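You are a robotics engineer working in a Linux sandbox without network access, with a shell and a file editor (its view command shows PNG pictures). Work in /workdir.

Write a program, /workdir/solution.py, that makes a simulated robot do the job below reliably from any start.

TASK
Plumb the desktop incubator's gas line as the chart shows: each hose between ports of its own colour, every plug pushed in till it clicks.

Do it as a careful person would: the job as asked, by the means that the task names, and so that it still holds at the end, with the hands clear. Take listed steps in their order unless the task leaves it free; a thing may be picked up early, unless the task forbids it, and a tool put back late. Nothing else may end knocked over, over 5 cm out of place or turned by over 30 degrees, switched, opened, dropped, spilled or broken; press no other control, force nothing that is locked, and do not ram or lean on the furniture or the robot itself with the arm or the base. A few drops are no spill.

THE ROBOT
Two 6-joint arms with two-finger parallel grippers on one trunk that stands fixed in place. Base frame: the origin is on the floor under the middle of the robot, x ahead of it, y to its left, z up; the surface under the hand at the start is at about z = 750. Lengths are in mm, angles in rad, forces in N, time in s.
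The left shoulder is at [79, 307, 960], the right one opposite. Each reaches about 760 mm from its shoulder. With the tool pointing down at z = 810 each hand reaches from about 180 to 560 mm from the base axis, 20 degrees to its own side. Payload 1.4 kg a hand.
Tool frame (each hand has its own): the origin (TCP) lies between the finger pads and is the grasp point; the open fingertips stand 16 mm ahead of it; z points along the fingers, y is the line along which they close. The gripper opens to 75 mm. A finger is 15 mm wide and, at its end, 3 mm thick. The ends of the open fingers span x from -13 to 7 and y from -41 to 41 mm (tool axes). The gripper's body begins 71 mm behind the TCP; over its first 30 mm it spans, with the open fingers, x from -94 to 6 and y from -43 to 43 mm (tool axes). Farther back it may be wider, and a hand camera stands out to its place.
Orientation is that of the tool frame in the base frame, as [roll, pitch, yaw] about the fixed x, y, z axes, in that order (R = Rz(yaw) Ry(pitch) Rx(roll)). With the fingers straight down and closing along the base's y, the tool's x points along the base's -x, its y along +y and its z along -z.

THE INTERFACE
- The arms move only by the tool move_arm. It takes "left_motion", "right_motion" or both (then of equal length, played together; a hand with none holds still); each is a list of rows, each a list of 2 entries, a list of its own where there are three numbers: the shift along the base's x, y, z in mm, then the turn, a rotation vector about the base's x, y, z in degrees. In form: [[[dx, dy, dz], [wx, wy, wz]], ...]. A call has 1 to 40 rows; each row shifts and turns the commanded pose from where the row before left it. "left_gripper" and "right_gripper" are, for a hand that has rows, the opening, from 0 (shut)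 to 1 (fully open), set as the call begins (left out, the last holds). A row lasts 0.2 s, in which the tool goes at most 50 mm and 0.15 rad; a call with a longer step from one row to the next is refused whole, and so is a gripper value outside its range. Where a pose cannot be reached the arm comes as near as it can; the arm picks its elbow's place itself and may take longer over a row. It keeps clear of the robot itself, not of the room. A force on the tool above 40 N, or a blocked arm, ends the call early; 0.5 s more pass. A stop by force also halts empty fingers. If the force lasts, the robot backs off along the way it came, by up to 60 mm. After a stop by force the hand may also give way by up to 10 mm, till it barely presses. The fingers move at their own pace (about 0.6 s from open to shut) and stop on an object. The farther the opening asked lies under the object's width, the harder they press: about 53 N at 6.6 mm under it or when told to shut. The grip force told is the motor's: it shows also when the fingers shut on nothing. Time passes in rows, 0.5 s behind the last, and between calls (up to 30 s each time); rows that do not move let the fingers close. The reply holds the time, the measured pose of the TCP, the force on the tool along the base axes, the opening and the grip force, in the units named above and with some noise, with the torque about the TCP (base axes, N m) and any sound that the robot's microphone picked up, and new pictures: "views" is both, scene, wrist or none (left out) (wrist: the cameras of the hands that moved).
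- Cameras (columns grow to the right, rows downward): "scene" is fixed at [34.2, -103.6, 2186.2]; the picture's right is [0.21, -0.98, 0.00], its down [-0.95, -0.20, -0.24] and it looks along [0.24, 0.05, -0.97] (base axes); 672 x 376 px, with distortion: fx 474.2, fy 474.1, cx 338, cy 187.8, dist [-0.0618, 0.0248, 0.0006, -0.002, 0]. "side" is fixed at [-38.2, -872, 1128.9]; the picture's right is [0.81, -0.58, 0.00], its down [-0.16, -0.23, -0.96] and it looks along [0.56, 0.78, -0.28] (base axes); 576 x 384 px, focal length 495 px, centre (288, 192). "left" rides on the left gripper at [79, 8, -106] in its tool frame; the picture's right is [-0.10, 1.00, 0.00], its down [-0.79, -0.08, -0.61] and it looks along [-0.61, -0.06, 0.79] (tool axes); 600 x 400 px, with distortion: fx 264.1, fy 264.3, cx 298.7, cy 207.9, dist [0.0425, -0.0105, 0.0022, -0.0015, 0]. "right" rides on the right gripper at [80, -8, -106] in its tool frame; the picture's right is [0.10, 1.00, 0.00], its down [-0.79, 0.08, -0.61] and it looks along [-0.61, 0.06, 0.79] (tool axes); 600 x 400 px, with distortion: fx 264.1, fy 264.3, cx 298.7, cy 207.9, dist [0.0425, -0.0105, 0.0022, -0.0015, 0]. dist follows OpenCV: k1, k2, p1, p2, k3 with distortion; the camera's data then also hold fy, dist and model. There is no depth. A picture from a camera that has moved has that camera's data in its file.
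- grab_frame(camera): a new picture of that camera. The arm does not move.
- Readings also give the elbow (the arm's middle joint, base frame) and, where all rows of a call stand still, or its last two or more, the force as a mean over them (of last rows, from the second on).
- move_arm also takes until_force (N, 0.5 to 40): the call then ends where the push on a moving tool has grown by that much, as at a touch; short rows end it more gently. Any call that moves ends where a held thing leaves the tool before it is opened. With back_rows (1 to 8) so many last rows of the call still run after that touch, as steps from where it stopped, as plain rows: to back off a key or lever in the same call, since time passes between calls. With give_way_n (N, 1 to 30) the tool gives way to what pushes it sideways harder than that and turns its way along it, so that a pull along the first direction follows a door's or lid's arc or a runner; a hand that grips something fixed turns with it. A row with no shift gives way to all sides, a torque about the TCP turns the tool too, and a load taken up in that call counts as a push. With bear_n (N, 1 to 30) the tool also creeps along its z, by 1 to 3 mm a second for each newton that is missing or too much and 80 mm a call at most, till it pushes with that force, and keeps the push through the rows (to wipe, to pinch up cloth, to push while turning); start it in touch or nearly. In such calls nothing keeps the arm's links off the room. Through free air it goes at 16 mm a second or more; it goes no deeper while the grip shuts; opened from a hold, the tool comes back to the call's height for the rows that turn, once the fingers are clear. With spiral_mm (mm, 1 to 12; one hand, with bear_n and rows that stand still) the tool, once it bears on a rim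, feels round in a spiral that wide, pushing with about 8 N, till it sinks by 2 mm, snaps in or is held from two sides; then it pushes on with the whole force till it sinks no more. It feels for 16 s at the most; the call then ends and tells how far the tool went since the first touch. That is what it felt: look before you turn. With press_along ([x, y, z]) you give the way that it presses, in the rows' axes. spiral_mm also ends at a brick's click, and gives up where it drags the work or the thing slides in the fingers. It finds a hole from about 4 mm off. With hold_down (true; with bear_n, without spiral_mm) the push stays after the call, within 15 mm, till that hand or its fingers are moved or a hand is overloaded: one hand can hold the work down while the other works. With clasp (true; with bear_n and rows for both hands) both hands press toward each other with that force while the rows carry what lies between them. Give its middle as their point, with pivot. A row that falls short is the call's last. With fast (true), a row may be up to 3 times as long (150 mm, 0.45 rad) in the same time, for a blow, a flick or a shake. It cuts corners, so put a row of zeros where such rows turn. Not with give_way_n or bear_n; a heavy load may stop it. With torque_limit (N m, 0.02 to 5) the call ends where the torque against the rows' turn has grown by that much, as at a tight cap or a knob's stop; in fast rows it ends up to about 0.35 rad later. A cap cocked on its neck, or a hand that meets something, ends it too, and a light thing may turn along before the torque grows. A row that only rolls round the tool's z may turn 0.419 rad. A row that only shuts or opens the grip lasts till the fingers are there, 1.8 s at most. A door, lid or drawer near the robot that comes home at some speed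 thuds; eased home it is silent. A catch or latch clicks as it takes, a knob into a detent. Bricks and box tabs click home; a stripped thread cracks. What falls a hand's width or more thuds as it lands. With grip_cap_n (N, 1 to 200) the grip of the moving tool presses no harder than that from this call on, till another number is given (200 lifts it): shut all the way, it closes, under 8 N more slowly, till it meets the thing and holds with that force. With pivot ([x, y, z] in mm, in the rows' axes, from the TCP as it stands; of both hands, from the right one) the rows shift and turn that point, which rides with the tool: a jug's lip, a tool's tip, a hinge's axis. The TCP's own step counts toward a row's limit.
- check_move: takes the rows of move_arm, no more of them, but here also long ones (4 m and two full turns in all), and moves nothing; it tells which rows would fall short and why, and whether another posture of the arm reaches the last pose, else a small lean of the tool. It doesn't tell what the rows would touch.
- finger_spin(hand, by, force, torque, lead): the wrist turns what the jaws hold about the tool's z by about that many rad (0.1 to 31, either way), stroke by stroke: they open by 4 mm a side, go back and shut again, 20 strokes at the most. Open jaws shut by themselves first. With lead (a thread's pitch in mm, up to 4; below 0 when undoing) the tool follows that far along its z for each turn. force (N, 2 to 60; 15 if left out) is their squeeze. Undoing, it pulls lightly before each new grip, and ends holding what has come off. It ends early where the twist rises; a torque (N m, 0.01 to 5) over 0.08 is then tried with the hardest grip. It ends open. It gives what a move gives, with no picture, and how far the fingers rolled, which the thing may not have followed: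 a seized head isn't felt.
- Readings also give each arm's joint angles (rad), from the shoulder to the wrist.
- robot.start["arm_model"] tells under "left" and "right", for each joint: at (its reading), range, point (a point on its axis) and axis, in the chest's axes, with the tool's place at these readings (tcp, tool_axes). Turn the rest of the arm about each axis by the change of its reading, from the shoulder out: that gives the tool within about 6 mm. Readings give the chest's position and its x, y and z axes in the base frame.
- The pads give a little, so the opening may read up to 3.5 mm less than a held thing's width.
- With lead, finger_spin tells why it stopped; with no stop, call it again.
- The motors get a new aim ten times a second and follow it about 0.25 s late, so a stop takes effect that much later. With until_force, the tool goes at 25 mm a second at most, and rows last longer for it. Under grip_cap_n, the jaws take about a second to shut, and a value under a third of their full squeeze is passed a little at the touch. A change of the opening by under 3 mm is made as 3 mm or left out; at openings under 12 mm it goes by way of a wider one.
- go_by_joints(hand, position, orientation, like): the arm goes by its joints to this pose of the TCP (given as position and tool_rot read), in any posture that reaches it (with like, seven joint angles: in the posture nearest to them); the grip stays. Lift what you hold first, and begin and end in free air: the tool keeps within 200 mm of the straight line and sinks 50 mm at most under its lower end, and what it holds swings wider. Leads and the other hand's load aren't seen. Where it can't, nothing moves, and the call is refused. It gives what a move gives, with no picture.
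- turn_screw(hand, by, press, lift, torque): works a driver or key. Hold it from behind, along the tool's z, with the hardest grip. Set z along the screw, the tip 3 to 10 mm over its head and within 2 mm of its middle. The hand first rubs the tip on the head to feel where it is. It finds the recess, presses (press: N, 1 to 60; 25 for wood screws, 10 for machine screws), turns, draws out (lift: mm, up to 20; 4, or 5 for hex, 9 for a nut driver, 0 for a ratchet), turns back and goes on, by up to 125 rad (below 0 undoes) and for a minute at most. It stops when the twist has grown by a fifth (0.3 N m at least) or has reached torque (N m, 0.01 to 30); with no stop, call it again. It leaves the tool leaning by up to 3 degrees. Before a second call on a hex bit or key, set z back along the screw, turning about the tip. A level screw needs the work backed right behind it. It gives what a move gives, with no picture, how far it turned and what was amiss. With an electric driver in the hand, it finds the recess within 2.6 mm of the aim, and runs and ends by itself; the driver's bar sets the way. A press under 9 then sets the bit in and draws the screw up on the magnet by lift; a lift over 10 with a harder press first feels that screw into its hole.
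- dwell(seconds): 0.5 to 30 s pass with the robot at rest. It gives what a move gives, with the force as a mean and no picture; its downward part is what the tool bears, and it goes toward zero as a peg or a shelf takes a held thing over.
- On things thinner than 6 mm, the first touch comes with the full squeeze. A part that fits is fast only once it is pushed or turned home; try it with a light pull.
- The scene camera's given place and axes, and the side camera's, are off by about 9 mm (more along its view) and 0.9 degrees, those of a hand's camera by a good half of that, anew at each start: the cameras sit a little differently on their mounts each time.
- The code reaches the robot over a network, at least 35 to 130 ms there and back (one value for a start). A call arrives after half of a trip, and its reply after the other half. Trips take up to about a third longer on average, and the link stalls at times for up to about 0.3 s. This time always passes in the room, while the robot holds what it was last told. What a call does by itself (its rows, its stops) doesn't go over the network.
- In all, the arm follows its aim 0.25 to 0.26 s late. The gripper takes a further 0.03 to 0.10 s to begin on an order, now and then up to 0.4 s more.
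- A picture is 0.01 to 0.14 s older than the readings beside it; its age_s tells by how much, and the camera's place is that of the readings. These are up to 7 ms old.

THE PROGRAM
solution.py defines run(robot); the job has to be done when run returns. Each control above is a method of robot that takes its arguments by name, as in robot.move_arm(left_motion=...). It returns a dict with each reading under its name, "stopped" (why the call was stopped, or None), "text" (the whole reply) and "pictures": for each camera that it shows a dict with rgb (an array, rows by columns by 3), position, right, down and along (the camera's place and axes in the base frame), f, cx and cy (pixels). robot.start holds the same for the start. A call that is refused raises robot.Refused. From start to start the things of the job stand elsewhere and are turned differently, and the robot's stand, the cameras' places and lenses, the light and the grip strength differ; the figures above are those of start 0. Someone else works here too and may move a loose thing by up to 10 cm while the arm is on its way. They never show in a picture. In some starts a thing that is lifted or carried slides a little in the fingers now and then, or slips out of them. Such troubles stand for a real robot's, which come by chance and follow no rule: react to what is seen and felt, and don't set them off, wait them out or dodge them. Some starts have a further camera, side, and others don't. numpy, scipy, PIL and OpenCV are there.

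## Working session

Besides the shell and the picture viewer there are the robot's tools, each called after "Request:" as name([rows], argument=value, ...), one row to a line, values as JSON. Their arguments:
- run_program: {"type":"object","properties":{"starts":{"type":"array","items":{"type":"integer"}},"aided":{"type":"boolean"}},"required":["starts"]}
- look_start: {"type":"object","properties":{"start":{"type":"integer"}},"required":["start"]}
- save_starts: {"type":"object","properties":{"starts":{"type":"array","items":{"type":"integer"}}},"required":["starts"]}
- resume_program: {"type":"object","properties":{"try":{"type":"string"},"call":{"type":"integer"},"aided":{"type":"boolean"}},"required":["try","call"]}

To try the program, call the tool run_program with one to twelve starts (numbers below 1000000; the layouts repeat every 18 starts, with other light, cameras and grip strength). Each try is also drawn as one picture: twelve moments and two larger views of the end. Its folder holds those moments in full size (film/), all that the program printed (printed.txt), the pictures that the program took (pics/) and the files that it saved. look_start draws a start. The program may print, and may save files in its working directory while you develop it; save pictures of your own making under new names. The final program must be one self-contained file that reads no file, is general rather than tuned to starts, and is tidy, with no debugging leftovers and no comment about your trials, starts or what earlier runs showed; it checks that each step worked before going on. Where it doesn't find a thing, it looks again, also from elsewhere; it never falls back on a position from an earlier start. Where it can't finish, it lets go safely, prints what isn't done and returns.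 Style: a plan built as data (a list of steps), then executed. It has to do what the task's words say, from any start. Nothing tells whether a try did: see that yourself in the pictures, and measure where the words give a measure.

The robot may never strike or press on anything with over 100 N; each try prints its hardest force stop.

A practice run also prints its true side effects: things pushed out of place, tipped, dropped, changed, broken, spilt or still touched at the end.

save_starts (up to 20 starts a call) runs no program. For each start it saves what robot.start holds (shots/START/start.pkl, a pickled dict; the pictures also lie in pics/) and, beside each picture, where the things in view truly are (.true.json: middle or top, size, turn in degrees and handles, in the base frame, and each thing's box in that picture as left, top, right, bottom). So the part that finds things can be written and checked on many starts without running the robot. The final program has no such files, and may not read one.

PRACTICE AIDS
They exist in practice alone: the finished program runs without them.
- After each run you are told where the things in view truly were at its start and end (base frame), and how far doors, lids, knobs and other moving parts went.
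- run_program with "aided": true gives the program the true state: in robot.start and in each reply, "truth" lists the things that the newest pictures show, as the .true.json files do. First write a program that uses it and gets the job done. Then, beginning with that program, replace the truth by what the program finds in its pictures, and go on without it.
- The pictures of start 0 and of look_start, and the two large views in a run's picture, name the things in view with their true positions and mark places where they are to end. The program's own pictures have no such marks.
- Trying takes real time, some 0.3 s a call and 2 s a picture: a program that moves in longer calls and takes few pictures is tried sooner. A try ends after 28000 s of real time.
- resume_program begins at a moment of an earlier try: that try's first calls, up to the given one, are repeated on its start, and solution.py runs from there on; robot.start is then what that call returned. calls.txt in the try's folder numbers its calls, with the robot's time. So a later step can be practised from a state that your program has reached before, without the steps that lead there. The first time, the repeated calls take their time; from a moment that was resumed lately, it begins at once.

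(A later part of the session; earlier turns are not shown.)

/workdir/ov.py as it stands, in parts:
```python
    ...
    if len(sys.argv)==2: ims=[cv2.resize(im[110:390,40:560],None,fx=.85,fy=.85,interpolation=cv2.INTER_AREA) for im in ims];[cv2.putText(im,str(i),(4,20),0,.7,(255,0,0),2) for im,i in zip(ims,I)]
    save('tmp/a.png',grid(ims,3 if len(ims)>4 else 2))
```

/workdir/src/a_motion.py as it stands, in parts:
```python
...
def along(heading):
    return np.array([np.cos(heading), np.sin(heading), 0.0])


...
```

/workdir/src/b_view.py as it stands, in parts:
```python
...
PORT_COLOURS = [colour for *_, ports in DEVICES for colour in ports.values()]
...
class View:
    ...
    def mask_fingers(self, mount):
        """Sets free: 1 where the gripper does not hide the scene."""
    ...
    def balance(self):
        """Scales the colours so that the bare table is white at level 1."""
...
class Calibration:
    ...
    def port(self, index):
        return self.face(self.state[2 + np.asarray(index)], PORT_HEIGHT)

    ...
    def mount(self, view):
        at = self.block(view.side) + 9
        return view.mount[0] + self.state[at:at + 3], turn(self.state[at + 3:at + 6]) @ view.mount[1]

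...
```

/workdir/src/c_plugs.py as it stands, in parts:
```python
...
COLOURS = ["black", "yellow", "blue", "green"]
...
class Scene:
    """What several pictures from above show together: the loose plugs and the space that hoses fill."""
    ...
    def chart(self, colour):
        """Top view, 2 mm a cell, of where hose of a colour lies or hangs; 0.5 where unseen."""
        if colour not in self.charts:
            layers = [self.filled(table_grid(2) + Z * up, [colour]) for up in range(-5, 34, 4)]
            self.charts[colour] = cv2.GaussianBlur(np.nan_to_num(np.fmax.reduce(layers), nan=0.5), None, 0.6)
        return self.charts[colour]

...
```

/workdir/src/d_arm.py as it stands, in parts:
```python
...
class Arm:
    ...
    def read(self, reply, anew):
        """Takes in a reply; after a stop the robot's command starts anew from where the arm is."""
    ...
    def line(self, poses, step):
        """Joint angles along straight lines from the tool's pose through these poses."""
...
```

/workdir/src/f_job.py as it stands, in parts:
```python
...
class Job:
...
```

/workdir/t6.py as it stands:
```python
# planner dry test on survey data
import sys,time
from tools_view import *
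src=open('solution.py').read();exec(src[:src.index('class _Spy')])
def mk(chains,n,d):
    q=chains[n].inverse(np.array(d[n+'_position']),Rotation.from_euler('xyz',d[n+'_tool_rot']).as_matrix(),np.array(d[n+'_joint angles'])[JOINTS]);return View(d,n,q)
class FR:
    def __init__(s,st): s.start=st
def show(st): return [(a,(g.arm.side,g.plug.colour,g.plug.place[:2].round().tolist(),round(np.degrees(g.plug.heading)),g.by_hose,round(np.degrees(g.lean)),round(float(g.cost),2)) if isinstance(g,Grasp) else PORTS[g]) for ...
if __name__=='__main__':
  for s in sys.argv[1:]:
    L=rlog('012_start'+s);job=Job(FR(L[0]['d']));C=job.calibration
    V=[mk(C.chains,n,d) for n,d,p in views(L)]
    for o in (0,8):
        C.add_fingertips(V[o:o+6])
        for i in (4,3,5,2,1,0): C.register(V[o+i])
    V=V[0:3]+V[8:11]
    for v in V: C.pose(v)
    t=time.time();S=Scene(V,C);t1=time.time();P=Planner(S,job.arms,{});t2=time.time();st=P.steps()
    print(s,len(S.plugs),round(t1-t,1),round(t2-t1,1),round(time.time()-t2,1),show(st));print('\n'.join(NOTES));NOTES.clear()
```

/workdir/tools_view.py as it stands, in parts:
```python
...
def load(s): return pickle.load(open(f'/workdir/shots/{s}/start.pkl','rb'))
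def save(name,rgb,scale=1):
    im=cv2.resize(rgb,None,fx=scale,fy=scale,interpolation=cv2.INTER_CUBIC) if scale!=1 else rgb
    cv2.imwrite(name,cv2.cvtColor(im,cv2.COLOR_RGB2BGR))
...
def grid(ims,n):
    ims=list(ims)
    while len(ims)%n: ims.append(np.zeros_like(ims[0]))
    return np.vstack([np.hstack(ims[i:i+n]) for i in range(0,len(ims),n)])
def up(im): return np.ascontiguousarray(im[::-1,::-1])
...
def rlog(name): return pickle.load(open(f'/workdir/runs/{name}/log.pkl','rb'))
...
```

```bash
cd /workdir && cat > sc.py <<'EOF'
# rebuild the scans of a run; draw top views
exec(open('t6.py').read().split("if __name__")[0])
class Run:
    def __init__(s,name):
        s.L=rlog(name);s.K=pickle.load(open(f'runs/{name}/keep.pkl','rb'));s.job=Job(FR(s.L[0]['d']));s.C=s.job.calibration
    def scene(s,k):
        n,vs,state,pl,tr=s.K[k];C=s.C;C.state=state;C.plugged=set(pl);V=[]
        for i,side,place,axes in vs:
            v=mk(C.chains,side,s.L[i]['d']);v.place,v.axes=place,axes;v.mask_fingers(C.mount(v));v.balance();V.append(v)
        s.n=n;s.tr=tr;s.V=V;return Scene(V,C)
    def truth(s,k):
        T={}
        for i,*_ in s.K[k][1]:
            t=s.L[i]['d'].get('truth') or []
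            for t in (t if isinstance(t,list) else t.get('things',[])):
                if 'plug' in t['name']: T[tuple(np.round(np.array(t['centre'])/4))]=t
        return list(T.values())
RGB={'black':(0,0,0),'yellow':(220,180,0),'blue':(30,80,255),'green':(0,160,40)}
def top(S,P=None,sc=1.5,ylim=(-620,620)):
    im=np.full((250,700,3),255.)
    for c in COLOURS:
        ch=S.chart(c);a=np.where(np.abs(ch-.5)<.01,.04,ch)[...,None];im=im*(1-a)+a*np.array(RGB[c])
    im=cv2.resize(im.astype(np.uint8),None,fx=sc,fy=sc);px=lambda p:(int((p[1]+700)/2*sc),int((p[0]-120)/2*sc))
    for p in (P.loose if P else S.plugs):
        col=(255,0,0) if p.score>0 else (255,0,255);cv2.circle(im,px(p.place),int(5*sc),col,1);cv2.line(im,px(p.place),px(p.place+27*along(p.heading)),col,1)
    for k in range(14): cv2.circle(im,px(S.calibration.port(k)),4,RGB[PORT_COLOURS[k]],-1 if k in S.calibration.plugged else 1)
    return up(im[int(25*sc):int(228*sc),int((ylim[0]+700)/2*sc):int((ylim[1]+700)/2*sc)])
if __name__=='__main__':
    R=Run(sys.argv[1]);ims=[]
    for k in ([int(a) for a in sys.argv[2:]] or range(len(R.K))):
        im=top(R.scene(k),sc=1.2);cv2.putText(im,f'{k}:{R.n}',(4,235),0,.6,(255,0,0),2);im[-1]=0;ims.append(im)
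    save('tmp/a.png',grid(ims,2))
EOF
python3 sc.py 015_start7 0 3 4 5 8 9 10 11 14 15 16 18
```

```text
(no output)
```

View /workdir/tmp/a.png

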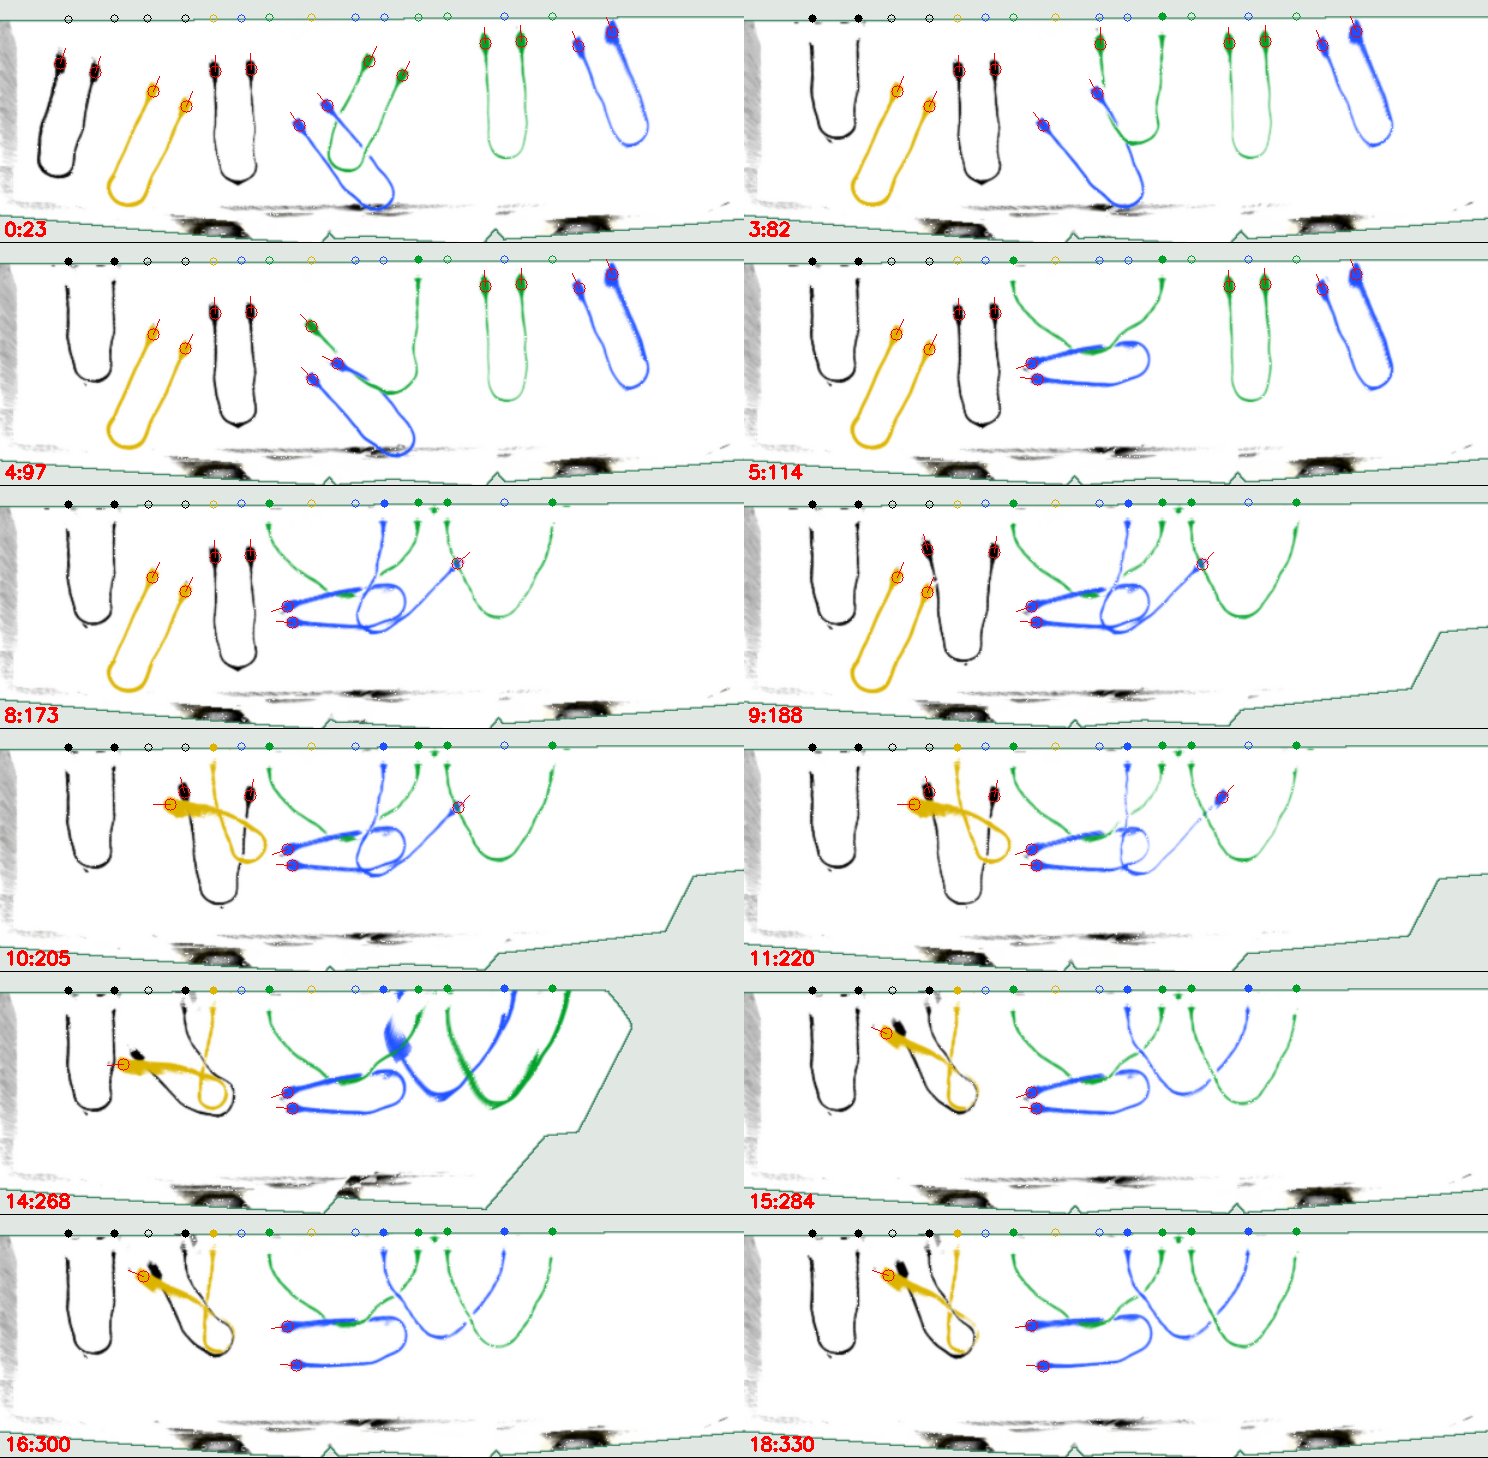

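```bash
cd /workdir; ls; wc -l src/*.py; cat src/a_motion.py src/b_view.py
```

```text
__pycache__
align.py
ba.py
build.sh
drift.py
dry.py
e1.py
e10.py
e11.py
e2.py
e3.py
e3base.py
e4.py
e5.py
e6.py
e7.py
e8.py
e9.py
exp_base.py
fake.py
fitk.py
fitk2.py
geo.py
kin.py
lag.py
nn.py
ov.py
pics
reach.py
rect.py
replay.py
runs
sc.py
sfm.py
shots
solution.py
src
st8.py
start0
t1.py
t2.py
t3.py
t4.py
t5.py
t6.py
tips.py
tmp
tools_view.py
   67 src/a_motion.py
  359 src/b_view.py
  157 src/c_plugs.py
  130 src/d_arm.py
   26 src/dev.py
  269 src/e_plan.py
  240 src/f_job.py
 1248 total
from dataclasses import dataclass, replace

import cv2
import numpy as np
from scipy import linalg, ndimage, spatial
from scipy.spatial.transform import Rotation

# ---------------------------------------------------------------- arms
# Lengths in mm, angles in rad, base frame unless said otherwise.

JOINTS = [0, 1, 3, 4, 5, 6]                            # the six that move
STIFFNESS = np.array([80, 80, 80, 10, 10, 10.0])       # N m / rad of the joint servos
FRICTION = np.array([6, 20, 16, 14, 14, 12]) * 1e-3    # lag at which a joint slides
X, Y, Z = np.eye(3)


def turn(rotvec):
    return cv2.Rodrigues(np.asarray(rotvec, float))[0]


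def rotvec(matrix):
    return Rotation.from_matrix(matrix).as_rotvec()


def along(heading):
    return np.array([np.cos(heading), np.sin(heading), 0.0])


def tool(heading, lean):
    """Tool axes with the fingers leaning from straight down toward a heading."""
    return turn(Z * heading) @ turn(-Y * lean) @ np.diag([-1.0, 1.0, -1.0])


class Chain:
    """Kinematics of one arm."""

    def __init__(self, start, side):
        model, chest = start["arm_model"][side], np.array(start["chest position"])
        self.rest = np.array(model["at"])[JOINTS]
        self.limits = np.array(model["range"])[JOINTS]
        self.points = np.array(model["point"])[JOINTS] + chest
        axes = np.array(model["axis"])[JOINTS]
        self.axes = axes / np.linalg.norm(axes, axis=1, keepdims=True)
        self.tcp = np.array(model["tcp"]) + chest
        self.frame = Rotation.from_matrix(np.array(model["tool_axes"]).T).as_matrix()

    def forward(self, q):
        """Position, axes and Jacobian of the tool."""
        rot, shift, axes, points = np.eye(3), np.zeros(3), [], []
        for axis, point, angle in zip(self.axes, self.points, q - self.rest):
            axes.append(rot @ axis)
            points.append(rot @ point + shift)
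            step = turn(axis * angle)
            shift, rot = shift + rot @ (point - step @ point), rot @ step
        position, axes = rot @ self.tcp + shift, np.array(axes)
        return position, rot @ self.frame, np.vstack([np.cross(axes, position - points).T, axes.T])

    def inverse(self, position, frame, q):
        """Joint angles near q for a pose, or None if it is out of reach."""
        for _ in range(40):
            p, rot, jacobian = self.forward(q)
            step = np.linalg.lstsq(jacobian, np.r_[position - p, rotvec(frame @ rot.T)], rcond=None)[0]
            size = np.abs(step).max()
            q = q + step * min(1.0, 0.3 / max(size, 1e-9))
            if size < 1e-5:
                return q
        return None


# ---------------------------------------------------------------- the equipment

TABLE, PORT_HEIGHT, PLUG_HEIGHT, DISC_RADIUS = 750.0, 790.0, 758.0, 12.5
DEVICES = [  # left to right: name, width, port pitch, ports
    ("gas", 70, 0, {"OUT": "black"}),
    ("filter", 110, 56, {"IN": "black", "OUT": "black"}),
    ("splitter", 190, 47, {"IN": "black", "TEST": "yellow", "A": "blue", "B": "green"}),
    ("gas check", 70, 0, {"IN": "yellow"}),
    ("humidifier A", 96, 48, {"IN": "blue", "OUT": "blue"}),
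    ("humidifier B", 96, 48, {"IN": "green", "OUT": "green"}),
    ("incubator", 200, 80, {"A": "blue", "B": "green"}),
]
PORTS = [f"{name} {label}" for name, _, _, ports in DEVICES for label in ports]
PORT_COLOURS = [colour for *_, ports in DEVICES for colour in ports.values()]
FINGER = np.array([[8, 0, 17], [8, 4, 17], [-4, 0, 15], [8, 25, -55], [8, 25, -71], [-65, 0, -71.0]])


# ---------------------------------------------------------------- pictures

class View:
    """A hand camera's picture, with the camera's place and axes."""

    def __init__(self, reply, side, q):
        picture = reply["pictures"][side]
        self.side, self.q, self.gap = side, q, reply[f"{side}_finger_gap"]
        self.rgb = picture["rgb"].astype(np.float32)
        self.focal = np.array([picture["f"], picture.get("fy", picture["f"])])
        self.centre = np.array([picture["cx"], picture["cy"]])
        self.distortion = picture.get("dist", np.zeros(5))
        hand = Rotation.from_euler("xyz", reply[f"{side}_tool_rot"]).as_matrix()
        axes = np.array([picture["right"], picture["down"], picture["along"]]).T
        self.mount = (hand.T @ (picture["position"] - np.array(reply[f"{side}_position"])),
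                      Rotation.from_matrix(hand.T @ axes).as_matrix())
        self.seen, self.pixels = [], np.zeros((0, 2))   # ports found, and where
        self.place = self.axes = self.free = None

    def project(self, points, place=None, axes=None):
        place, axes = (self.place, self.axes) if place is None else (place, axes)
        local = (points - place) @ axes
        flat = np.clip(local[..., :2] / np.maximum(local[..., 2:], 1.0), -1.5, 1.5)
        x, y = flat[..., 0], flat[..., 1]
        k1, k2, p1, p2, k3 = self.distortion
        r = x * x + y * y
        gain = 1 + r * (k1 + r * (k2 + r * k3))
        bent = np.stack([x * gain + 2 * p1 * x * y + p2 * (r + 2 * x * x),
                         y * gain + 2 * p2 * x * y + p1 * (r + 2 * y * y)], -1)
        return bent * self.focal + self.centre

    def sample(self, image, points):
        """An image's values where a 2-d array of points shows; 0 outside."""
        return cv2.remap(image, self.project(points).astype(np.float32), None, cv2.INTER_LINEAR)

    def mask_fingers(self, mount):
        """Sets free: 1 where the gripper does not hide the scene."""
        free = np.ones(self.rgb.shape[:2], np.uint8)
        for sign in (1, -1):
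            outline = self.project((FINGER + Y * self.gap / 2) * [1, sign, 1], *mount)
            cv2.fillConvexPoly(free, cv2.convexHull(outline.round().astype(np.int32)), 0)
        free[int(self.project(np.array([8, 0, -55.0]), *mount)[1]):] = 0
        self.free = cv2.erode(free, np.ones((7, 7)), borderValue=0).astype(np.float32)

    def balance(self):
        """Scales the colours so that the bare table is white at level 1."""
        x, y = np.mgrid[260:490:6, -480:400:6]
        points = np.stack([x, y, np.full(x.shape, TABLE)], -1).astype(float)
        table = self.sample(self.rgb, points)[self.sample(self.free, points) > 0.99]
        if len(table) < 50:
            table = self.rgb[self.free > 0]
        level = table.min(1)
        low, high = np.percentile(level, [50, 90])
        self.rgb = self.rgb / np.maximum(table[(level >= low) & (level <= high)].mean(0), 1e-3)


def fingertips(views, mount):
    """Pixels of the two fingertips; in the brightest of several pictures only they stay dark."""
    grey = np.max([view.rgb.max(2) / np.percentile(view.rgb, 80) for view in views], 0)
    found = {}
    for sign in (1, -1):
        tip = np.array([7, sign * (views[0].gap / 2 + 2), 16])
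        left, top = views[0].project(tip, *mount).astype(int) - 30
        patch = cv2.resize(grey[top:top + 75, left:left + 61], None, fx=4, fy=4, interpolation=cv2.INTER_CUBIC)
        level = (np.percentile(patch[-40:], 20) + np.median(patch[:100])) / 2
        labels, count = ndimage.label(ndimage.binary_opening(patch < level, np.ones((7, 7))))
        if count and labels[-1].any():
            rows, columns = np.nonzero(labels == np.bincount(labels[-1][labels[-1] > 0]).argmax())
            end = rows < rows.min() + 12
            if rows.min() > 0 and 40 < end.sum() < 400:
                found[tuple(tip)] = (np.array([columns[end].mean() + 0.5, rows.min()]) / 4 - 0.5) + [left, top]
    return found


def colour_scores(rgb):
    """How far balanced colours lean toward each hose's; about 1 on a hose, 0 on the table."""
    r, g, b = np.moveaxis(rgb, -1, 0)
    top = rgb.max(-1) + 0.08
    return {"yellow": (np.minimum(r, 1.2 * g) - b) / top / 0.6,
            "blue": np.minimum(b - r, 2.5 * (b - g)) / top / 0.5,
            "green": np.minimum(g - r, 2.0 * (g - b)) / top / 0.45,
            "black": (0.62 - rgb.max(-1)) / 0.35}


def disc_candidates(view, face):
    """Pixels and colours of what looks like a port's disc on the devices' fronts."""
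    z, y = np.mgrid[PORT_HEIGHT - 90:PORT_HEIGHT + 90, -750:750]
    points = face(y, z)
    image, free = view.sample(view.rgb, points), view.sample(view.free, points)
    radius = np.hypot(*np.mgrid[-19:20, -19:20])

    def ring(values, inner, outer):
        kernel = ((radius >= inner) & (radius <= outer)).astype(np.float32)
        return cv2.filter2D(values, -1, kernel / kernel.sum())

    disc, rim = ring(image, 5.5, 9.5), ring(image, 15, 17.5)
    spread = (ring(image ** 2, 5.5, 9.5) - disc ** 2 + ring(image ** 2, 15, 17.5) - rim ** 2).sum(2)
    score = np.linalg.norm(disc - rim, axis=2) / np.sqrt(np.maximum(spread, 0) + 0.003)
    score[(ring(free, 0, 16) < 0.97) | (disc.sum(2) > rim.sum(2))] = 0
    peaks = np.argwhere((score == ndimage.maximum_filter(score, 25)) & (score > 1.2))
    found = []
    for row, column in sorted(peaks, key=lambda peak: -score[tuple(peak)])[:25]:
        scores = colour_scores(disc[row, column])
        colour = max(("yellow", "blue", "green"), key=scores.get)
        found.append((view.project(points[row, column]), colour if scores[colour] > 0.4 else "black"))
    return found


def fit_disc(view, centre, across, plugged):
    """Pixel of the middle of a port's disc, from its outline near where it is expected."""
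    angles = np.linspace(0, 2 * np.pi, 48, endpoint=False)
    spokes = np.outer(np.cos(angles), across) + np.outer(np.sin(angles), Z)
    radii = np.arange(6.0, 19.1, 0.25)
    sight = (view.place - centre) / np.linalg.norm(view.place - centre)
    facing = abs(sight @ np.cross(across, Z))
    if np.linalg.norm(view.place - centre) > 750 * facing:
        return None
    clear = np.ones(len(angles), bool)
    if plugged:
        away = np.array([sight @ across, sight @ Z])
        clear = np.c_[np.cos(angles), np.sin(angles)] @ away > -0.15 * np.linalg.norm(away)
    for reach in (4.0, 2.0, 1.5):
        points = centre + spokes[:, None] * radii[:, None]
        usable = clear & (view.sample(view.free, points)[:, 16:38].min(1) > 0.99)
        if usable.sum() < 20:
            return None
        lines = view.sample(view.rgb, points)[usable]
        contrast = np.median(lines[:, 36:44].mean(1) - lines[:, 10:18].mean(1), 0)
        if np.linalg.norm(contrast) < 0.08:
            return None
        slope = ndimage.gaussian_filter1d(lines @ contrast / (contrast @ contrast), 3, axis=1, order=1)
        index = np.where(np.abs(radii - DISC_RADIUS) <= reach, slope, -1).argmax(1)
        before, peak, after = (slope[np.arange(len(index)), index + k] for k in (-1, 0, 1))
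        edge = radii[index] + 0.125 * np.clip((after - before) / np.maximum(2 * peak - before - after, 1e-6), -2, 2)
        design = np.c_[np.cos(angles), np.sin(angles), np.ones(len(angles))][usable]
        weight = strong = (peak > 0.03) * 1.0
        for _ in range(5):
            fit = np.linalg.solve((design.T * weight) @ design + np.diag([0.01, 0.01, 4]),
                                  (design.T * weight) @ (edge - DISC_RADIUS))
            miss = edge - DISC_RADIUS - design @ fit
            weight = strong / (1 + (miss / 0.5) ** 2)
        centre = centre + fit[0] * across + fit[1] * Z
    good = (strong * (np.abs(miss) < 0.7)).sum()
    return view.project(centre) if good >= max(18, 0.7 * usable.sum()) and abs(fit[2]) < 1.2 else None


# ---------------------------------------------------------------- calibration

class Calibration:
    """Least-squares estimate of the ports' places together with each arm's reading errors.

    Unknowns: the fronts' x and slant and the ports' y; then for each arm six joint
    offsets, three joint sags, and the shift and turn of its camera's mount; then
    x and y of each mark. Marks are plugs that several pictures of the survey show.
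    """

    ROW, ARM = 2 + len(PORTS), 15
    PLAY = np.array([1.5, 2, 2, 3, 3, 3]) * 1e-3    # the joints' scatter from picture to picture

    def __init__(self, chains):
        self.chains, self.views, self.tips, self.plugged = chains, [], [], set()
        places, device, edge = [], [], 430.0
        for index, (_, width, pitch, ports) in enumerate(DEVICES):
            places += [edge - width / 2 + pitch * ((len(ports) - 1) / 2 - k) for k in range(len(ports))]
            device += [index] * len(ports)
            edge -= width + 13
        self.prior = np.r_[525, 0, places, ([0] * 6 + [0, -0.003, -0.017] + [0] * 6) * 2]
        arm = [0.015] * 3 + [0.045] * 3 + [0.008] * 3 + [4] * 3 + [0.01] * 3
        self.spread = np.diag(np.r_[35, 0.05, [0.4] * len(PORTS), arm, arm] ** 2)
        self.spread[2:self.ROW, 2:self.ROW] += 70 ** 2 + 6 ** 2 * np.minimum.outer(device, device)
        self.state, self.weight = self.prior.copy(), np.linalg.inv(self.spread)

    def block(self, side):
        return self.ROW + self.ARM * (side == "right")

    def face(self, y, z):
        return np.stack([self.state[0] - self.state[1] * y, y, z + 0 * y], -1)

    def port(self, index):
        return self.face(self.state[2 + np.asarray(index)], PORT_HEIGHT)

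    def room(self, points):
        """How far points lie before the devices' fronts."""
        return self.state[0] - self.state[1] * points[..., 1] - points[..., 0]

    def point(self, index):
        """Place of a port or, counting on from the ports, of a mark; and its slope to the unknowns."""
        slope = np.zeros((3, len(self.state)))
        if index < len(PORTS):
            slope[0, :2], slope[:2, 2 + index] = (1, -self.state[2 + index]), (-self.heading, 1)
            return self.port(index), slope
        at = self.ROW + 2 * self.ARM + 2 * (index - len(PORTS))
        slope[:2, at:at + 2] = np.eye(2)
        return np.r_[self.state[at:at + 2], PLUG_HEIGHT], slope

    def add_mark(self, sightings):
        """Adds a plug that was seen in several pictures: [(view, place)]."""
        index = len(PORTS) + (len(self.state) - self.ROW - 2 * self.ARM) // 2
        place = np.mean([place[:2] for _, place in sightings], 0)
        self.state, self.prior = np.r_[self.state, place], np.r_[self.prior, place]
        self.weight = linalg.block_diag(self.weight, np.eye(2) / 50 ** 2)
        for view, place in sightings:
            view.seen, view.pixels = view.seen + [index], np.vstack([view.pixels.reshape(-1, 2), view.project(place)])

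    @property
    def heading(self):
        return self.state[1]

    def sag(self, side, q):
        return np.eye(6)[:, 1:4] * (self.chains[side].forward(q)[2][2, 1:4] / 1000)

    def offsets(self, side, q):
        """True joint angles less their readings."""
        at = self.block(side)
        return self.state[at:at + 6] + self.sag(side, q) @ self.state[at + 6:at + 9]

    def mount(self, view):
        at = self.block(view.side) + 9
        return view.mount[0] + self.state[at:at + 3], turn(self.state[at + 3:at + 6]) @ view.mount[1]

    def camera(self, view, play=0):
        """The camera's place and axes, and their slope to the arm's unknowns."""
        position, frame, jacobian = self.chains[view.side].forward(view.q + self.offsets(view.side, view.q) + play)
        place, axes = self.mount(view)
        jacobian[:3] += np.cross(jacobian[3:].T, frame @ place).T
        slope = np.c_[jacobian, jacobian @ self.sag(view.side, view.q), np.kron(np.eye(2), frame)]
        return position + frame @ place, frame @ axes, slope

    @staticmethod
    def image_slope(view, points, place, axes):
        """Pixels of points, and their slope to a shift and a turn of the camera."""
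        pixels = view.project(points, place, axes).ravel()
        moved = [view.project(points, place + 1e-3 * unit, axes).ravel() for unit in (X, Y, Z)]
        moved += [view.project(points, place, turn(1e-5 * unit) @ axes).ravel() for unit in (X, Y, Z)]
        return pixels, (np.array(moved) - pixels).T / np.repeat([1e-3, 1e-5], 3)

    def predict(self, view, ports):
        """Pixels of ports, their slope to the unknowns and to the play, and their own scatter."""
        place, axes, arm = self.camera(view)
        points, motion = (np.array(part) for part in zip(*map(self.point, ports)))
        pixels, slope = self.image_slope(view, points, place, axes)
        design, at = -(slope[:, :3].reshape(-1, 2, 3) @ motion).reshape(len(pixels), -1), self.block(view.side)
        design[:, at:at + self.ARM] = slope @ arm
        play = design[:, at:at + 6] * self.PLAY
        noise = np.where(np.repeat(ports, 2) < len(PORTS), 0.4, 1.0)
        return pixels, design, play, play @ play.T + np.diag(noise ** 2)

    def solve(self, rounds=2):
        for _ in range(rounds):
            normal, pull = self.weight.copy(), self.weight @ (self.prior - self.state)
            for view in self.views:
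                if view.seen:
                    pixels, design, _, scatter = self.predict(view, view.seen)
                    gain, miss = np.linalg.solve(scatter, design).T, view.pixels.ravel() - pixels
                    gain /= max(1.0, miss @ np.linalg.solve(scatter, miss) / len(miss) / 4) ** 0.5
                    normal, pull = normal + gain @ design, pull + gain @ miss
            for view, tip, pixel in self.tips:
                pixels, slope = self.image_slope(view, tip, *self.mount(view))
                at = slice(self.block(view.side) + 9, self.block(view.side) + 15)
                gain = slope.T / np.array([0.5, 1.0]) ** 2
                normal[at, at] += gain @ slope
                pull[at] += gain @ (pixel - pixels)
            self.spread = np.linalg.inv(normal)
            self.state = self.state + self.spread @ pull

    def add_fingertips(self, views):
        found = fingertips(views, self.mount(views[0]))
        self.tips += [(views[0], np.array(tip), pixel) for tip, pixel in found.items()]
        self.solve()
        return len(found) == 2

    def pose(self, view):
        """Sets the view's place, with the joints' play in that picture, and returns the play."""
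        play = np.zeros(6)
        if view.seen:
            pixels, _, slope, scatter = self.predict(view, view.seen)
            play = self.PLAY * (slope.T @ np.linalg.solve(scatter, view.pixels.ravel() - pixels))
        view.place, view.axes, _ = self.camera(view, play)
        return play

    def expect(self, view):
        pixels, design, _, scatter = self.predict(view, np.arange(len(PORTS)))
        return pixels, design @ self.spread @ design.T + scatter

    def recognise(self, view):
        """The largest set of discs in the picture that agrees with the row: {port: pixel}."""
        candidates = disc_candidates(view, self.face)
        pairs = [(port, k) for port in range(len(PORTS)) for k, (_, colour) in enumerate(candidates)
                 if colour == PORT_COLOURS[port]]
        start, best = self.expect(view), (0, {})
        for first in pairs:
            (mean, spread), chosen, merit, options = start, {}, 0, [first]
            while options:
                rated = []
                for port, k in options:
                    at = slice(2 * port, 2 * port + 2)
                    miss, scatter = candidates[k][0] - mean[at], spread[at, at] + 2.0 ** 2 * np.eye(2)
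                    distance = miss @ np.linalg.solve(scatter, miss)
                    if distance < 14:
                        rated.append((distance + np.log(np.linalg.det(scatter)), port, k, at, miss, scatter))
                if not rated:
                    break
                cost, port, k, at, miss, scatter = min(rated, key=lambda entry: entry[0])
                gain = spread[:, at] @ np.linalg.inv(scatter)
                mean, spread = mean + gain @ miss, spread - gain @ spread[at]
                chosen[port], merit = k, merit + 25 - cost
                options = [(p, j) for p, j in pairs if p not in chosen and j not in chosen.values()]
            best = max(best, (merit, chosen), key=lambda entry: entry[0])
        return {port: candidates[k][0] for port, k in best[1].items()}

    def register(self, view, learn=True):
        """Places a picture by the ports that it shows, and learns from it; returns the joints' play."""
        self.pose(view)
        view.mask_fingers(self.mount(view))
        view.balance()
        self.views += [view] * learn
        pixels, spread = self.expect(view)
        inside = np.all((pixels.reshape(-1, 2) > 0) & (pixels.reshape(-1, 2) < view.free.shape[::-1]), 1)
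        if learn and inside.any() and np.median(np.diag(spread).reshape(-1, 2).sum(1)[inside]) > 4.0 ** 2:
            found = self.recognise(view)
            if len(found) < 4:
                return self.pose(view)
            view.seen, view.pixels = list(found), np.array(list(found.values()))
            self.solve(5)
        for _ in range(2):
            self.pose(view)
            found = {port: fit_disc(view, self.port(port), along(self.heading + np.pi / 2), port in self.plugged)
                     for port in range(len(PORTS))}
            view.seen, view.pixels = [port for port in found if found[port] is not None], np.zeros((0, 2))
            while view.seen:
                view.pixels = np.array([found[port] for port in view.seen])
                pixels, design, _, scatter = self.predict(view, view.seen)
                weight = np.linalg.inv(scatter + design @ self.spread @ design.T)
                odd = np.abs(weight @ (view.pixels.ravel() - pixels)) / np.sqrt(np.diag(weight))
                if odd.max() < 4.5:
                    break
                del view.seen[odd.argmax() // 2]
                view.pixels = np.delete(view.pixels, odd.argmax() // 2, 0)
        self.solve(2 * learn)
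        return self.pose(view)
```

```bash
cd /workdir; cat src/c_plugs.py src/d_arm.py
```

```text
# ---------------------------------------------------------------- plugs and hoses

COLOURS = ["black", "yellow", "blue", "green"]
PLUG_RADIUS, PLUG_TIP, PLUG_TAIL = 8.0, 27.0, 20.0     # tip and tail: from the middle of its body
HOSE_LENGTH = 360.0                                    # from tail to tail
SURE = 0.77                                            # least score of a plug


@dataclass(eq=False)
class Plug:
    colour: str
    place: np.ndarray
    heading: float
    score: float = 1.0
    port: int | None = None         # the port that it sits in

    @property
    def tail(self):
        return self.place - PLUG_TAIL * along(self.heading)


def hose_images(view):
    """For each hose colour, how much each pixel looks like it (0 to 1)."""
    light = cv2.blur(cv2.dilate(view.rgb.min(2), np.ones((61, 61))), (41, 41))
    scores = colour_scores(view.rgb / np.maximum(light, 0.3)[..., None])
    scores["black"] -= 1.5 * np.maximum(0, np.max([scores[c] for c in ("yellow", "blue", "green")], 0) - 0.25)
    return {colour: np.clip(1.6 * score - 0.3, 0, 1) * view.free for colour, score in scores.items()}


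def outline_scores(view, image, poses, margin):
    """How well a plug's outline at each pose (x, y, heading) parts its colour from the rest."""
    middle = np.c_[poses[:, :2], np.full(len(poses), PLUG_HEIGHT)]
    axis = np.c_[np.cos(poses[:, 2]), np.sin(poses[:, 2]), np.zeros(len(poses))]
    sight = view.place - middle
    sight /= np.linalg.norm(sight, axis=1, keepdims=True)
    side = np.cross(axis, sight)
    slant = np.linalg.norm(side, axis=1, keepdims=True)
    side /= slant
    facing = np.cross(side, axis)
    rear = facing * np.sign((sight * axis).sum(1, keepdims=True))
    edges = [(s * axis + k * r * side, k * side) for k in (1, -1)
             for s, r in ((-8, 8), (-4, 8), (0, 8), (4, 8), (8, 8))]
    edges += [(10 * axis + 8 * (np.sin(a) * side + np.cos(a) * facing), axis / slant) for a in np.linspace(-0.8, 0.8, 6)]
    edges += [(-10 * axis + 8 * (np.sin(a) * side + np.cos(a) * rear), 0.7 * (np.sign(a) * side - axis / slant))
              for a in (-1.0, -0.8, 0.8, 1.0)]
    edges += [(s * axis + k * r * side, k * side) for k in (1, -1) for s, r in ((-20, 3.3), (-25, 2.5), (-30, 2.5))]
    points, normals = (np.stack(part, 1) for part in zip(*edges))
    points = points + middle[:, None]
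    inside, outside = (view.sample(image, points + k * margin * normals) for k in (-1, 1))
    return (inside - outside * (1 + 0.5 * (inside < outside))).mean(1)


def fit_plug(view, image, colour, guess):
    """The plug whose outline fits best near a guess (x, y, heading)."""
    pose, steps = np.array(guess, float), np.mgrid[-2:3, -2:3, -2:3].reshape(3, -1).T
    for size, margin in ((1.6, 2.5), (0.8, 2.0), (0.35, 1.6)):
        poses = pose + steps * size * [1, 1, 0.06]
        pose = poses[outline_scores(view, image, poses, margin).argmax()]
    return Plug(colour, np.r_[pose[:2], PLUG_HEIGHT], (pose[2] + np.pi) % (2 * np.pi) - np.pi,
                outline_scores(view, image, pose[None], 2.2)[0])


def table_grid(step):
    x, y = np.mgrid[120:620:step, -700:700:step]
    return np.stack([x, y, np.full(x.shape, PLUG_HEIGHT)], -1).astype(float)


def find_plugs(view, images, calibration):
    """What looks like a plug lying on the table in a picture."""
    grid, found = table_grid(2), []
    reach = np.linalg.norm(grid - view.place, axis=2)
    usable = (calibration.room(grid) > 6) & (reach < 520) & (reach < 3.2 * (view.place[2] - PLUG_HEIGHT))
    seated = [view.project(calibration.port(port) - 19 * along(calibration.heading)) for port in calibration.plugged]
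    turns = np.mgrid[-1:2, -1:2, 0:24].reshape(3, -1).T * [3, 3, np.pi / 12]
    for colour in COLOURS:
        thick = cv2.GaussianBlur(view.sample(images[colour], grid), None, 2.5) * usable
        for peak in np.argwhere((thick == ndimage.maximum_filter(thick, 5)) & (thick > 0.55)):
            poses = turns + np.r_[grid[tuple(peak)][:2], 0]
            scores = outline_scores(view, images[colour], poses, 3.0)
            if scores.max() > 0.25:
                plug = fit_plug(view, images[colour], colour, poses[scores.argmax()])
                pixel, size = view.project(plug.place), view.focal[0] / np.linalg.norm(plug.place - view.place)
                if plug.score > 0.3 and all(np.linalg.norm(pixel - other) > 9 * size for other in seated):
                    found.append(plug)
    return distinct(found)


def distinct(plugs):
    kept = []
    for plug in sorted(plugs, key=lambda plug: -plug.score):
        if all(np.linalg.norm(plug.place - other.place) > 13 for other in kept):
            kept.append(plug)
    return kept


def seated_plug(calibration, port):
    return Plug(PORT_COLOURS[port], calibration.port(port) - 20 * along(calibration.heading), calibration.heading, port=port)


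class Scene:
    """What several pictures from above show together: the loose plugs and the space that hoses fill."""

    def __init__(self, views, calibration):
        self.calibration, self.views = calibration, [(view, hose_images(view)) for view in views]
        self.sightings = [(view, plug) for view, images in self.views for plug in find_plugs(view, images, calibration)]
        self.plugs = distinct([plug for _, plug in self.sightings if plug.score > SURE])
        self.charts = {}

    def filled(self, points, colours=COLOURS):
        """For a 2-d array of points, how surely hose of these colours is there; nan where unseen."""
        least, count = np.ones((len(colours), *points.shape[:2]), np.float32), np.zeros(points.shape[:2])
        for view, images in self.views:
            ray = points - view.place
            foot = view.place + ray * ((TABLE - view.place[2]) / ray[..., 2:])
            near = (np.linalg.norm(ray, axis=2) < 520) & (self.calibration.room(foot) > 2)
            pixels = view.project(points).astype(np.float32)
            seen = near & (cv2.remap(view.free, pixels, None, cv2.INTER_LINEAR) > 0.99)
            for k, colour in enumerate(colours):
                least[k] = np.where(seen, np.minimum(least[k], cv2.remap(images[colour], pixels, None, cv2.INTER_LINEAR)), least[k])
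            count += seen
        return np.where(count > (points[..., 2] > PLUG_HEIGHT), least.max(0), np.nan)

    def chart(self, colour):
        """Top view, 2 mm a cell, of where hose of a colour lies or hangs; 0.5 where unseen."""
        if colour not in self.charts:
            layers = [self.filled(table_grid(2) + Z * up, [colour]) for up in range(-5, 34, 4)]
            self.charts[colour] = cv2.GaussianBlur(np.nan_to_num(np.fmax.reduce(layers), nan=0.5), None, 0.6)
        return self.charts[colour]

    def trace(self, plug, others):
        """The best smooth ways of a hose's length from a plug: to each other plug, and to anywhere.

        Returns (cost, points) for each.
        """
        origin, step = table_grid(100)[0, 0, :2], 5.0
        bends = np.array([-0.36, -0.22, -0.11, -0.04, 0, 0.04, 0.11, 0.22, 0.36])
        ways, heading, cost = plug.tail[None, None, :2], np.array([plug.heading + np.pi]), np.zeros(1)
        best = [(99.0, None)] * (len(others) + 1)
        for length in np.arange(step, HOSE_LENGTH + 40, step):
            heading = (heading[:, None] + bends).ravel()
            place = np.repeat(ways[:, -1], len(bends), 0) + step * np.c_[np.cos(heading), np.sin(heading)]
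            seen = ndimage.map_coordinates(self.chart(plug.colour), (place - origin).T / 2, order=1, cval=0.5)
            cost = (cost[:, None] + 5 * bends ** 2).ravel() + 2 * np.maximum(0, 0.8 - seen) ** 2
            order = np.argsort(cost)
            cells = np.round(np.c_[place / 2, heading / 0.12])[order] @ [1e7, 1e3, 1]
            keep = order[np.sort(np.unique(cells, return_index=True)[1])[:1500]]
            ways = np.concatenate([ways[keep // len(bends)], place[keep, None]], 1)
            heading, cost = heading[keep], cost[keep]
            totals = [cost + (np.linalg.norm(ways[:, -1] - other.tail[:2], axis=1) / 5) ** 2
                      + 8 * (1 - np.cos(heading - other.heading)) for other in others] + [cost]
            for k, total in enumerate(totals):
                rated = total.min() + ((length - HOSE_LENGTH) / 12) ** 2
                if rated < best[k][0]:
                    best[k] = rated, ways[total.argmin()]
        return best


# ---------------------------------------------------------------- moving

class Unreachable(Exception):
    pass


class Arm:
    """One arm, steered by joint angles on top of the relative rows that the robot takes."""

    def __init__(self, robot, side, calibration, arms):
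        self.robot, self.side, self.calibration, self.arms = robot, side, calibration, arms
        self.chain, self.sign = calibration.chains[side], 1 if side == "left" else -1
        self.play = np.zeros(6)
        self.read(robot.start, True)

    def read(self, reply, anew):
        """Takes in a reply; after a stop the robot's command starts anew from where the arm is."""
        self.reply, self.gap = reply, reply[f"{self.side}_finger_gap"]
        rough = np.array(reply[f"{self.side}_joint angles"])[JOINTS]
        frame = Rotation.from_euler("xyz", reply[f"{self.side}_tool_rot"]).as_matrix()
        exact = self.chain.inverse(np.array(reply[f"{self.side}_position"]), frame, rough)
        self.q = rough if exact is None else exact
        if anew:
            self.aim, self.command, self.adrift = self.q, self.chain.forward(self.q)[:2], reply is not self.robot.start

    def anchor(self):
        """In free air, makes the robot's command known again after a stop has left it unsure."""
        if self.adrift:
            position, frame, _ = self.chain.forward(self.q)
            position, angles = position.round(1), Rotation.from_matrix(frame).as_euler("xyz").round(3)
            try:
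                reply = self.robot.go_by_joints(hand=self.side, position=position.tolist(), orientation=angles.tolist(),
                                                like=list(self.reply[f"{self.side}_joint angles"]))
            except self.robot.Refused as error:
                note("anchor refused", error)
                return
            self.aim, self.adrift = self.q, False
            self.command = position, Rotation.from_euler("xyz", angles).as_matrix()
            self.read(reply, False)

    def errors(self, q):
        return self.calibration.offsets(self.side, q) + self.play

    def pose(self):
        """Where the tool truly is."""
        return self.chain.forward(self.q + self.errors(self.q))[:2]

    def joints(self, position, frame, near=None):
        """The readings at which the tool truly has this pose."""
        q = self.chain.inverse(position, frame, self.q if near is None else near)
        if q is None:
            raise Unreachable
        return np.clip(q - self.errors(q), *(self.chain.limits + [0.03, -0.03]).T)

    def spring(self, q, point, force):
        """How far the joints' aim must lead for a point of the tool to push with this force."""
        _, frame, jacobian = self.chain.forward(q + self.errors(q))
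        return jacobian.T @ np.r_[force, np.cross(frame @ point, force)] / 1000 / STIFFNESS

    def follow(self, path, grip=None, fast=False, **options):
        """Sends the joints' aim along a path, one row or more for each of its points."""
        rows, longest = [], np.array([44, 0.13]) * (3 if fast else 1)
        for q in path:
            way = [self.chain.forward(w)[:2] for w in np.linspace(self.aim, q, 5)]
            steps = [(np.linalg.norm(b[0] - a[0]), np.linalg.norm(rotvec(b[1] @ a[1].T))) for a, b in zip(way, way[1:])]
            for w in np.linspace(self.aim, q, int((4 * np.array(steps) / longest).max()) + 2)[1:]:
                position, frame, _ = self.chain.forward(w)
                shift = np.round(position - self.command[0], 1)
                swing = np.round(np.degrees(rotvec(frame @ self.command[1].T)), 1)
                self.command = self.command[0] + shift, turn(np.radians(swing)) @ self.command[1]
                rows.append([shift.tolist(), swing.tolist()])
            self.aim = q
        if grip is not None:
            options[f"{self.side}_gripper"] = grip
        if fast:
            options["fast"] = True
        for first in range(0, len(rows), 40):
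            reply = self.robot.move_arm(**{f"{self.side}_motion": rows[first:first + 40]}, **options)
            for arm in self.arms.values():
                arm.read(reply, bool(reply["stopped"]))
            if reply["stopped"]:
                break
        return reply

    def line(self, poses, step):
        """Joint angles along straight lines from the tool's pose through these poses."""
        (position, frame), path = self.pose(), [self.q]
        for goal, goal_frame in poses:
            swing = rotvec(goal_frame @ frame.T)
            count = int(max(np.linalg.norm(goal - position) / step, np.linalg.norm(swing) / 0.11)) + 1
            for t in np.linspace(0, 1, count + 1)[1:]:
                path.append(self.joints(position + (goal - position) * t, turn(swing * t) @ frame, path[-1]))
            position, frame = goal, goal_frame
        return path

    def go(self, *poses, step=35, **options):
        """Moves through poses, leading each joint by the lag that its friction causes."""
        path = np.array(self.line(poses, step))
        lag, led = np.clip(self.aim - self.q, -FRICTION, FRICTION), []
        for before, q in zip(path, path[1:]):
            lag = np.clip(lag + 4 * (q - before), -FRICTION, FRICTION)
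            led.append(q + lag)
        return self.follow(led + led[-1:], **options)

    def grip(self, opening):
        return self.follow([self.aim] * 4, grip=opening)

    def view(self):
        """The picture that came with the last reply, or a new one."""
        if self.side not in self.reply.get("pictures", {}):
            self.reply = {**self.reply, **self.robot.grab_frame(camera=self.side)}
        return View(self.reply, self.side, self.q)

    def look(self, learn=False):
        """A picture, placed by the ports in it; the arm's own place is corrected likewise."""
        view = self.view()
        self.play = self.calibration.register(view, learn)
        return view

    def land(self, point, goal, frame, way, press):
        """Runs a point of the tool steadily along a way into touch at a goal; returns where it rests."""
        end = self.joints(goal + 2 * way / np.linalg.norm(way) - frame @ point, frame)
        travel = end - self.joints(goal - way - frame @ point, frame)
        begin, lag = end - np.sign(travel) * np.maximum(np.abs(travel), 0.015), FRICTION * np.sign(travel)
        spring = self.spring(end, point, press)
        self.follow([begin - lag] * 3 + list(np.linspace(begin, end, 6) + lag) + [end + lag + k * spring for k in (0.5, 1, 1, 1)])
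        position, frame = self.pose()
        return position + frame @ point
```

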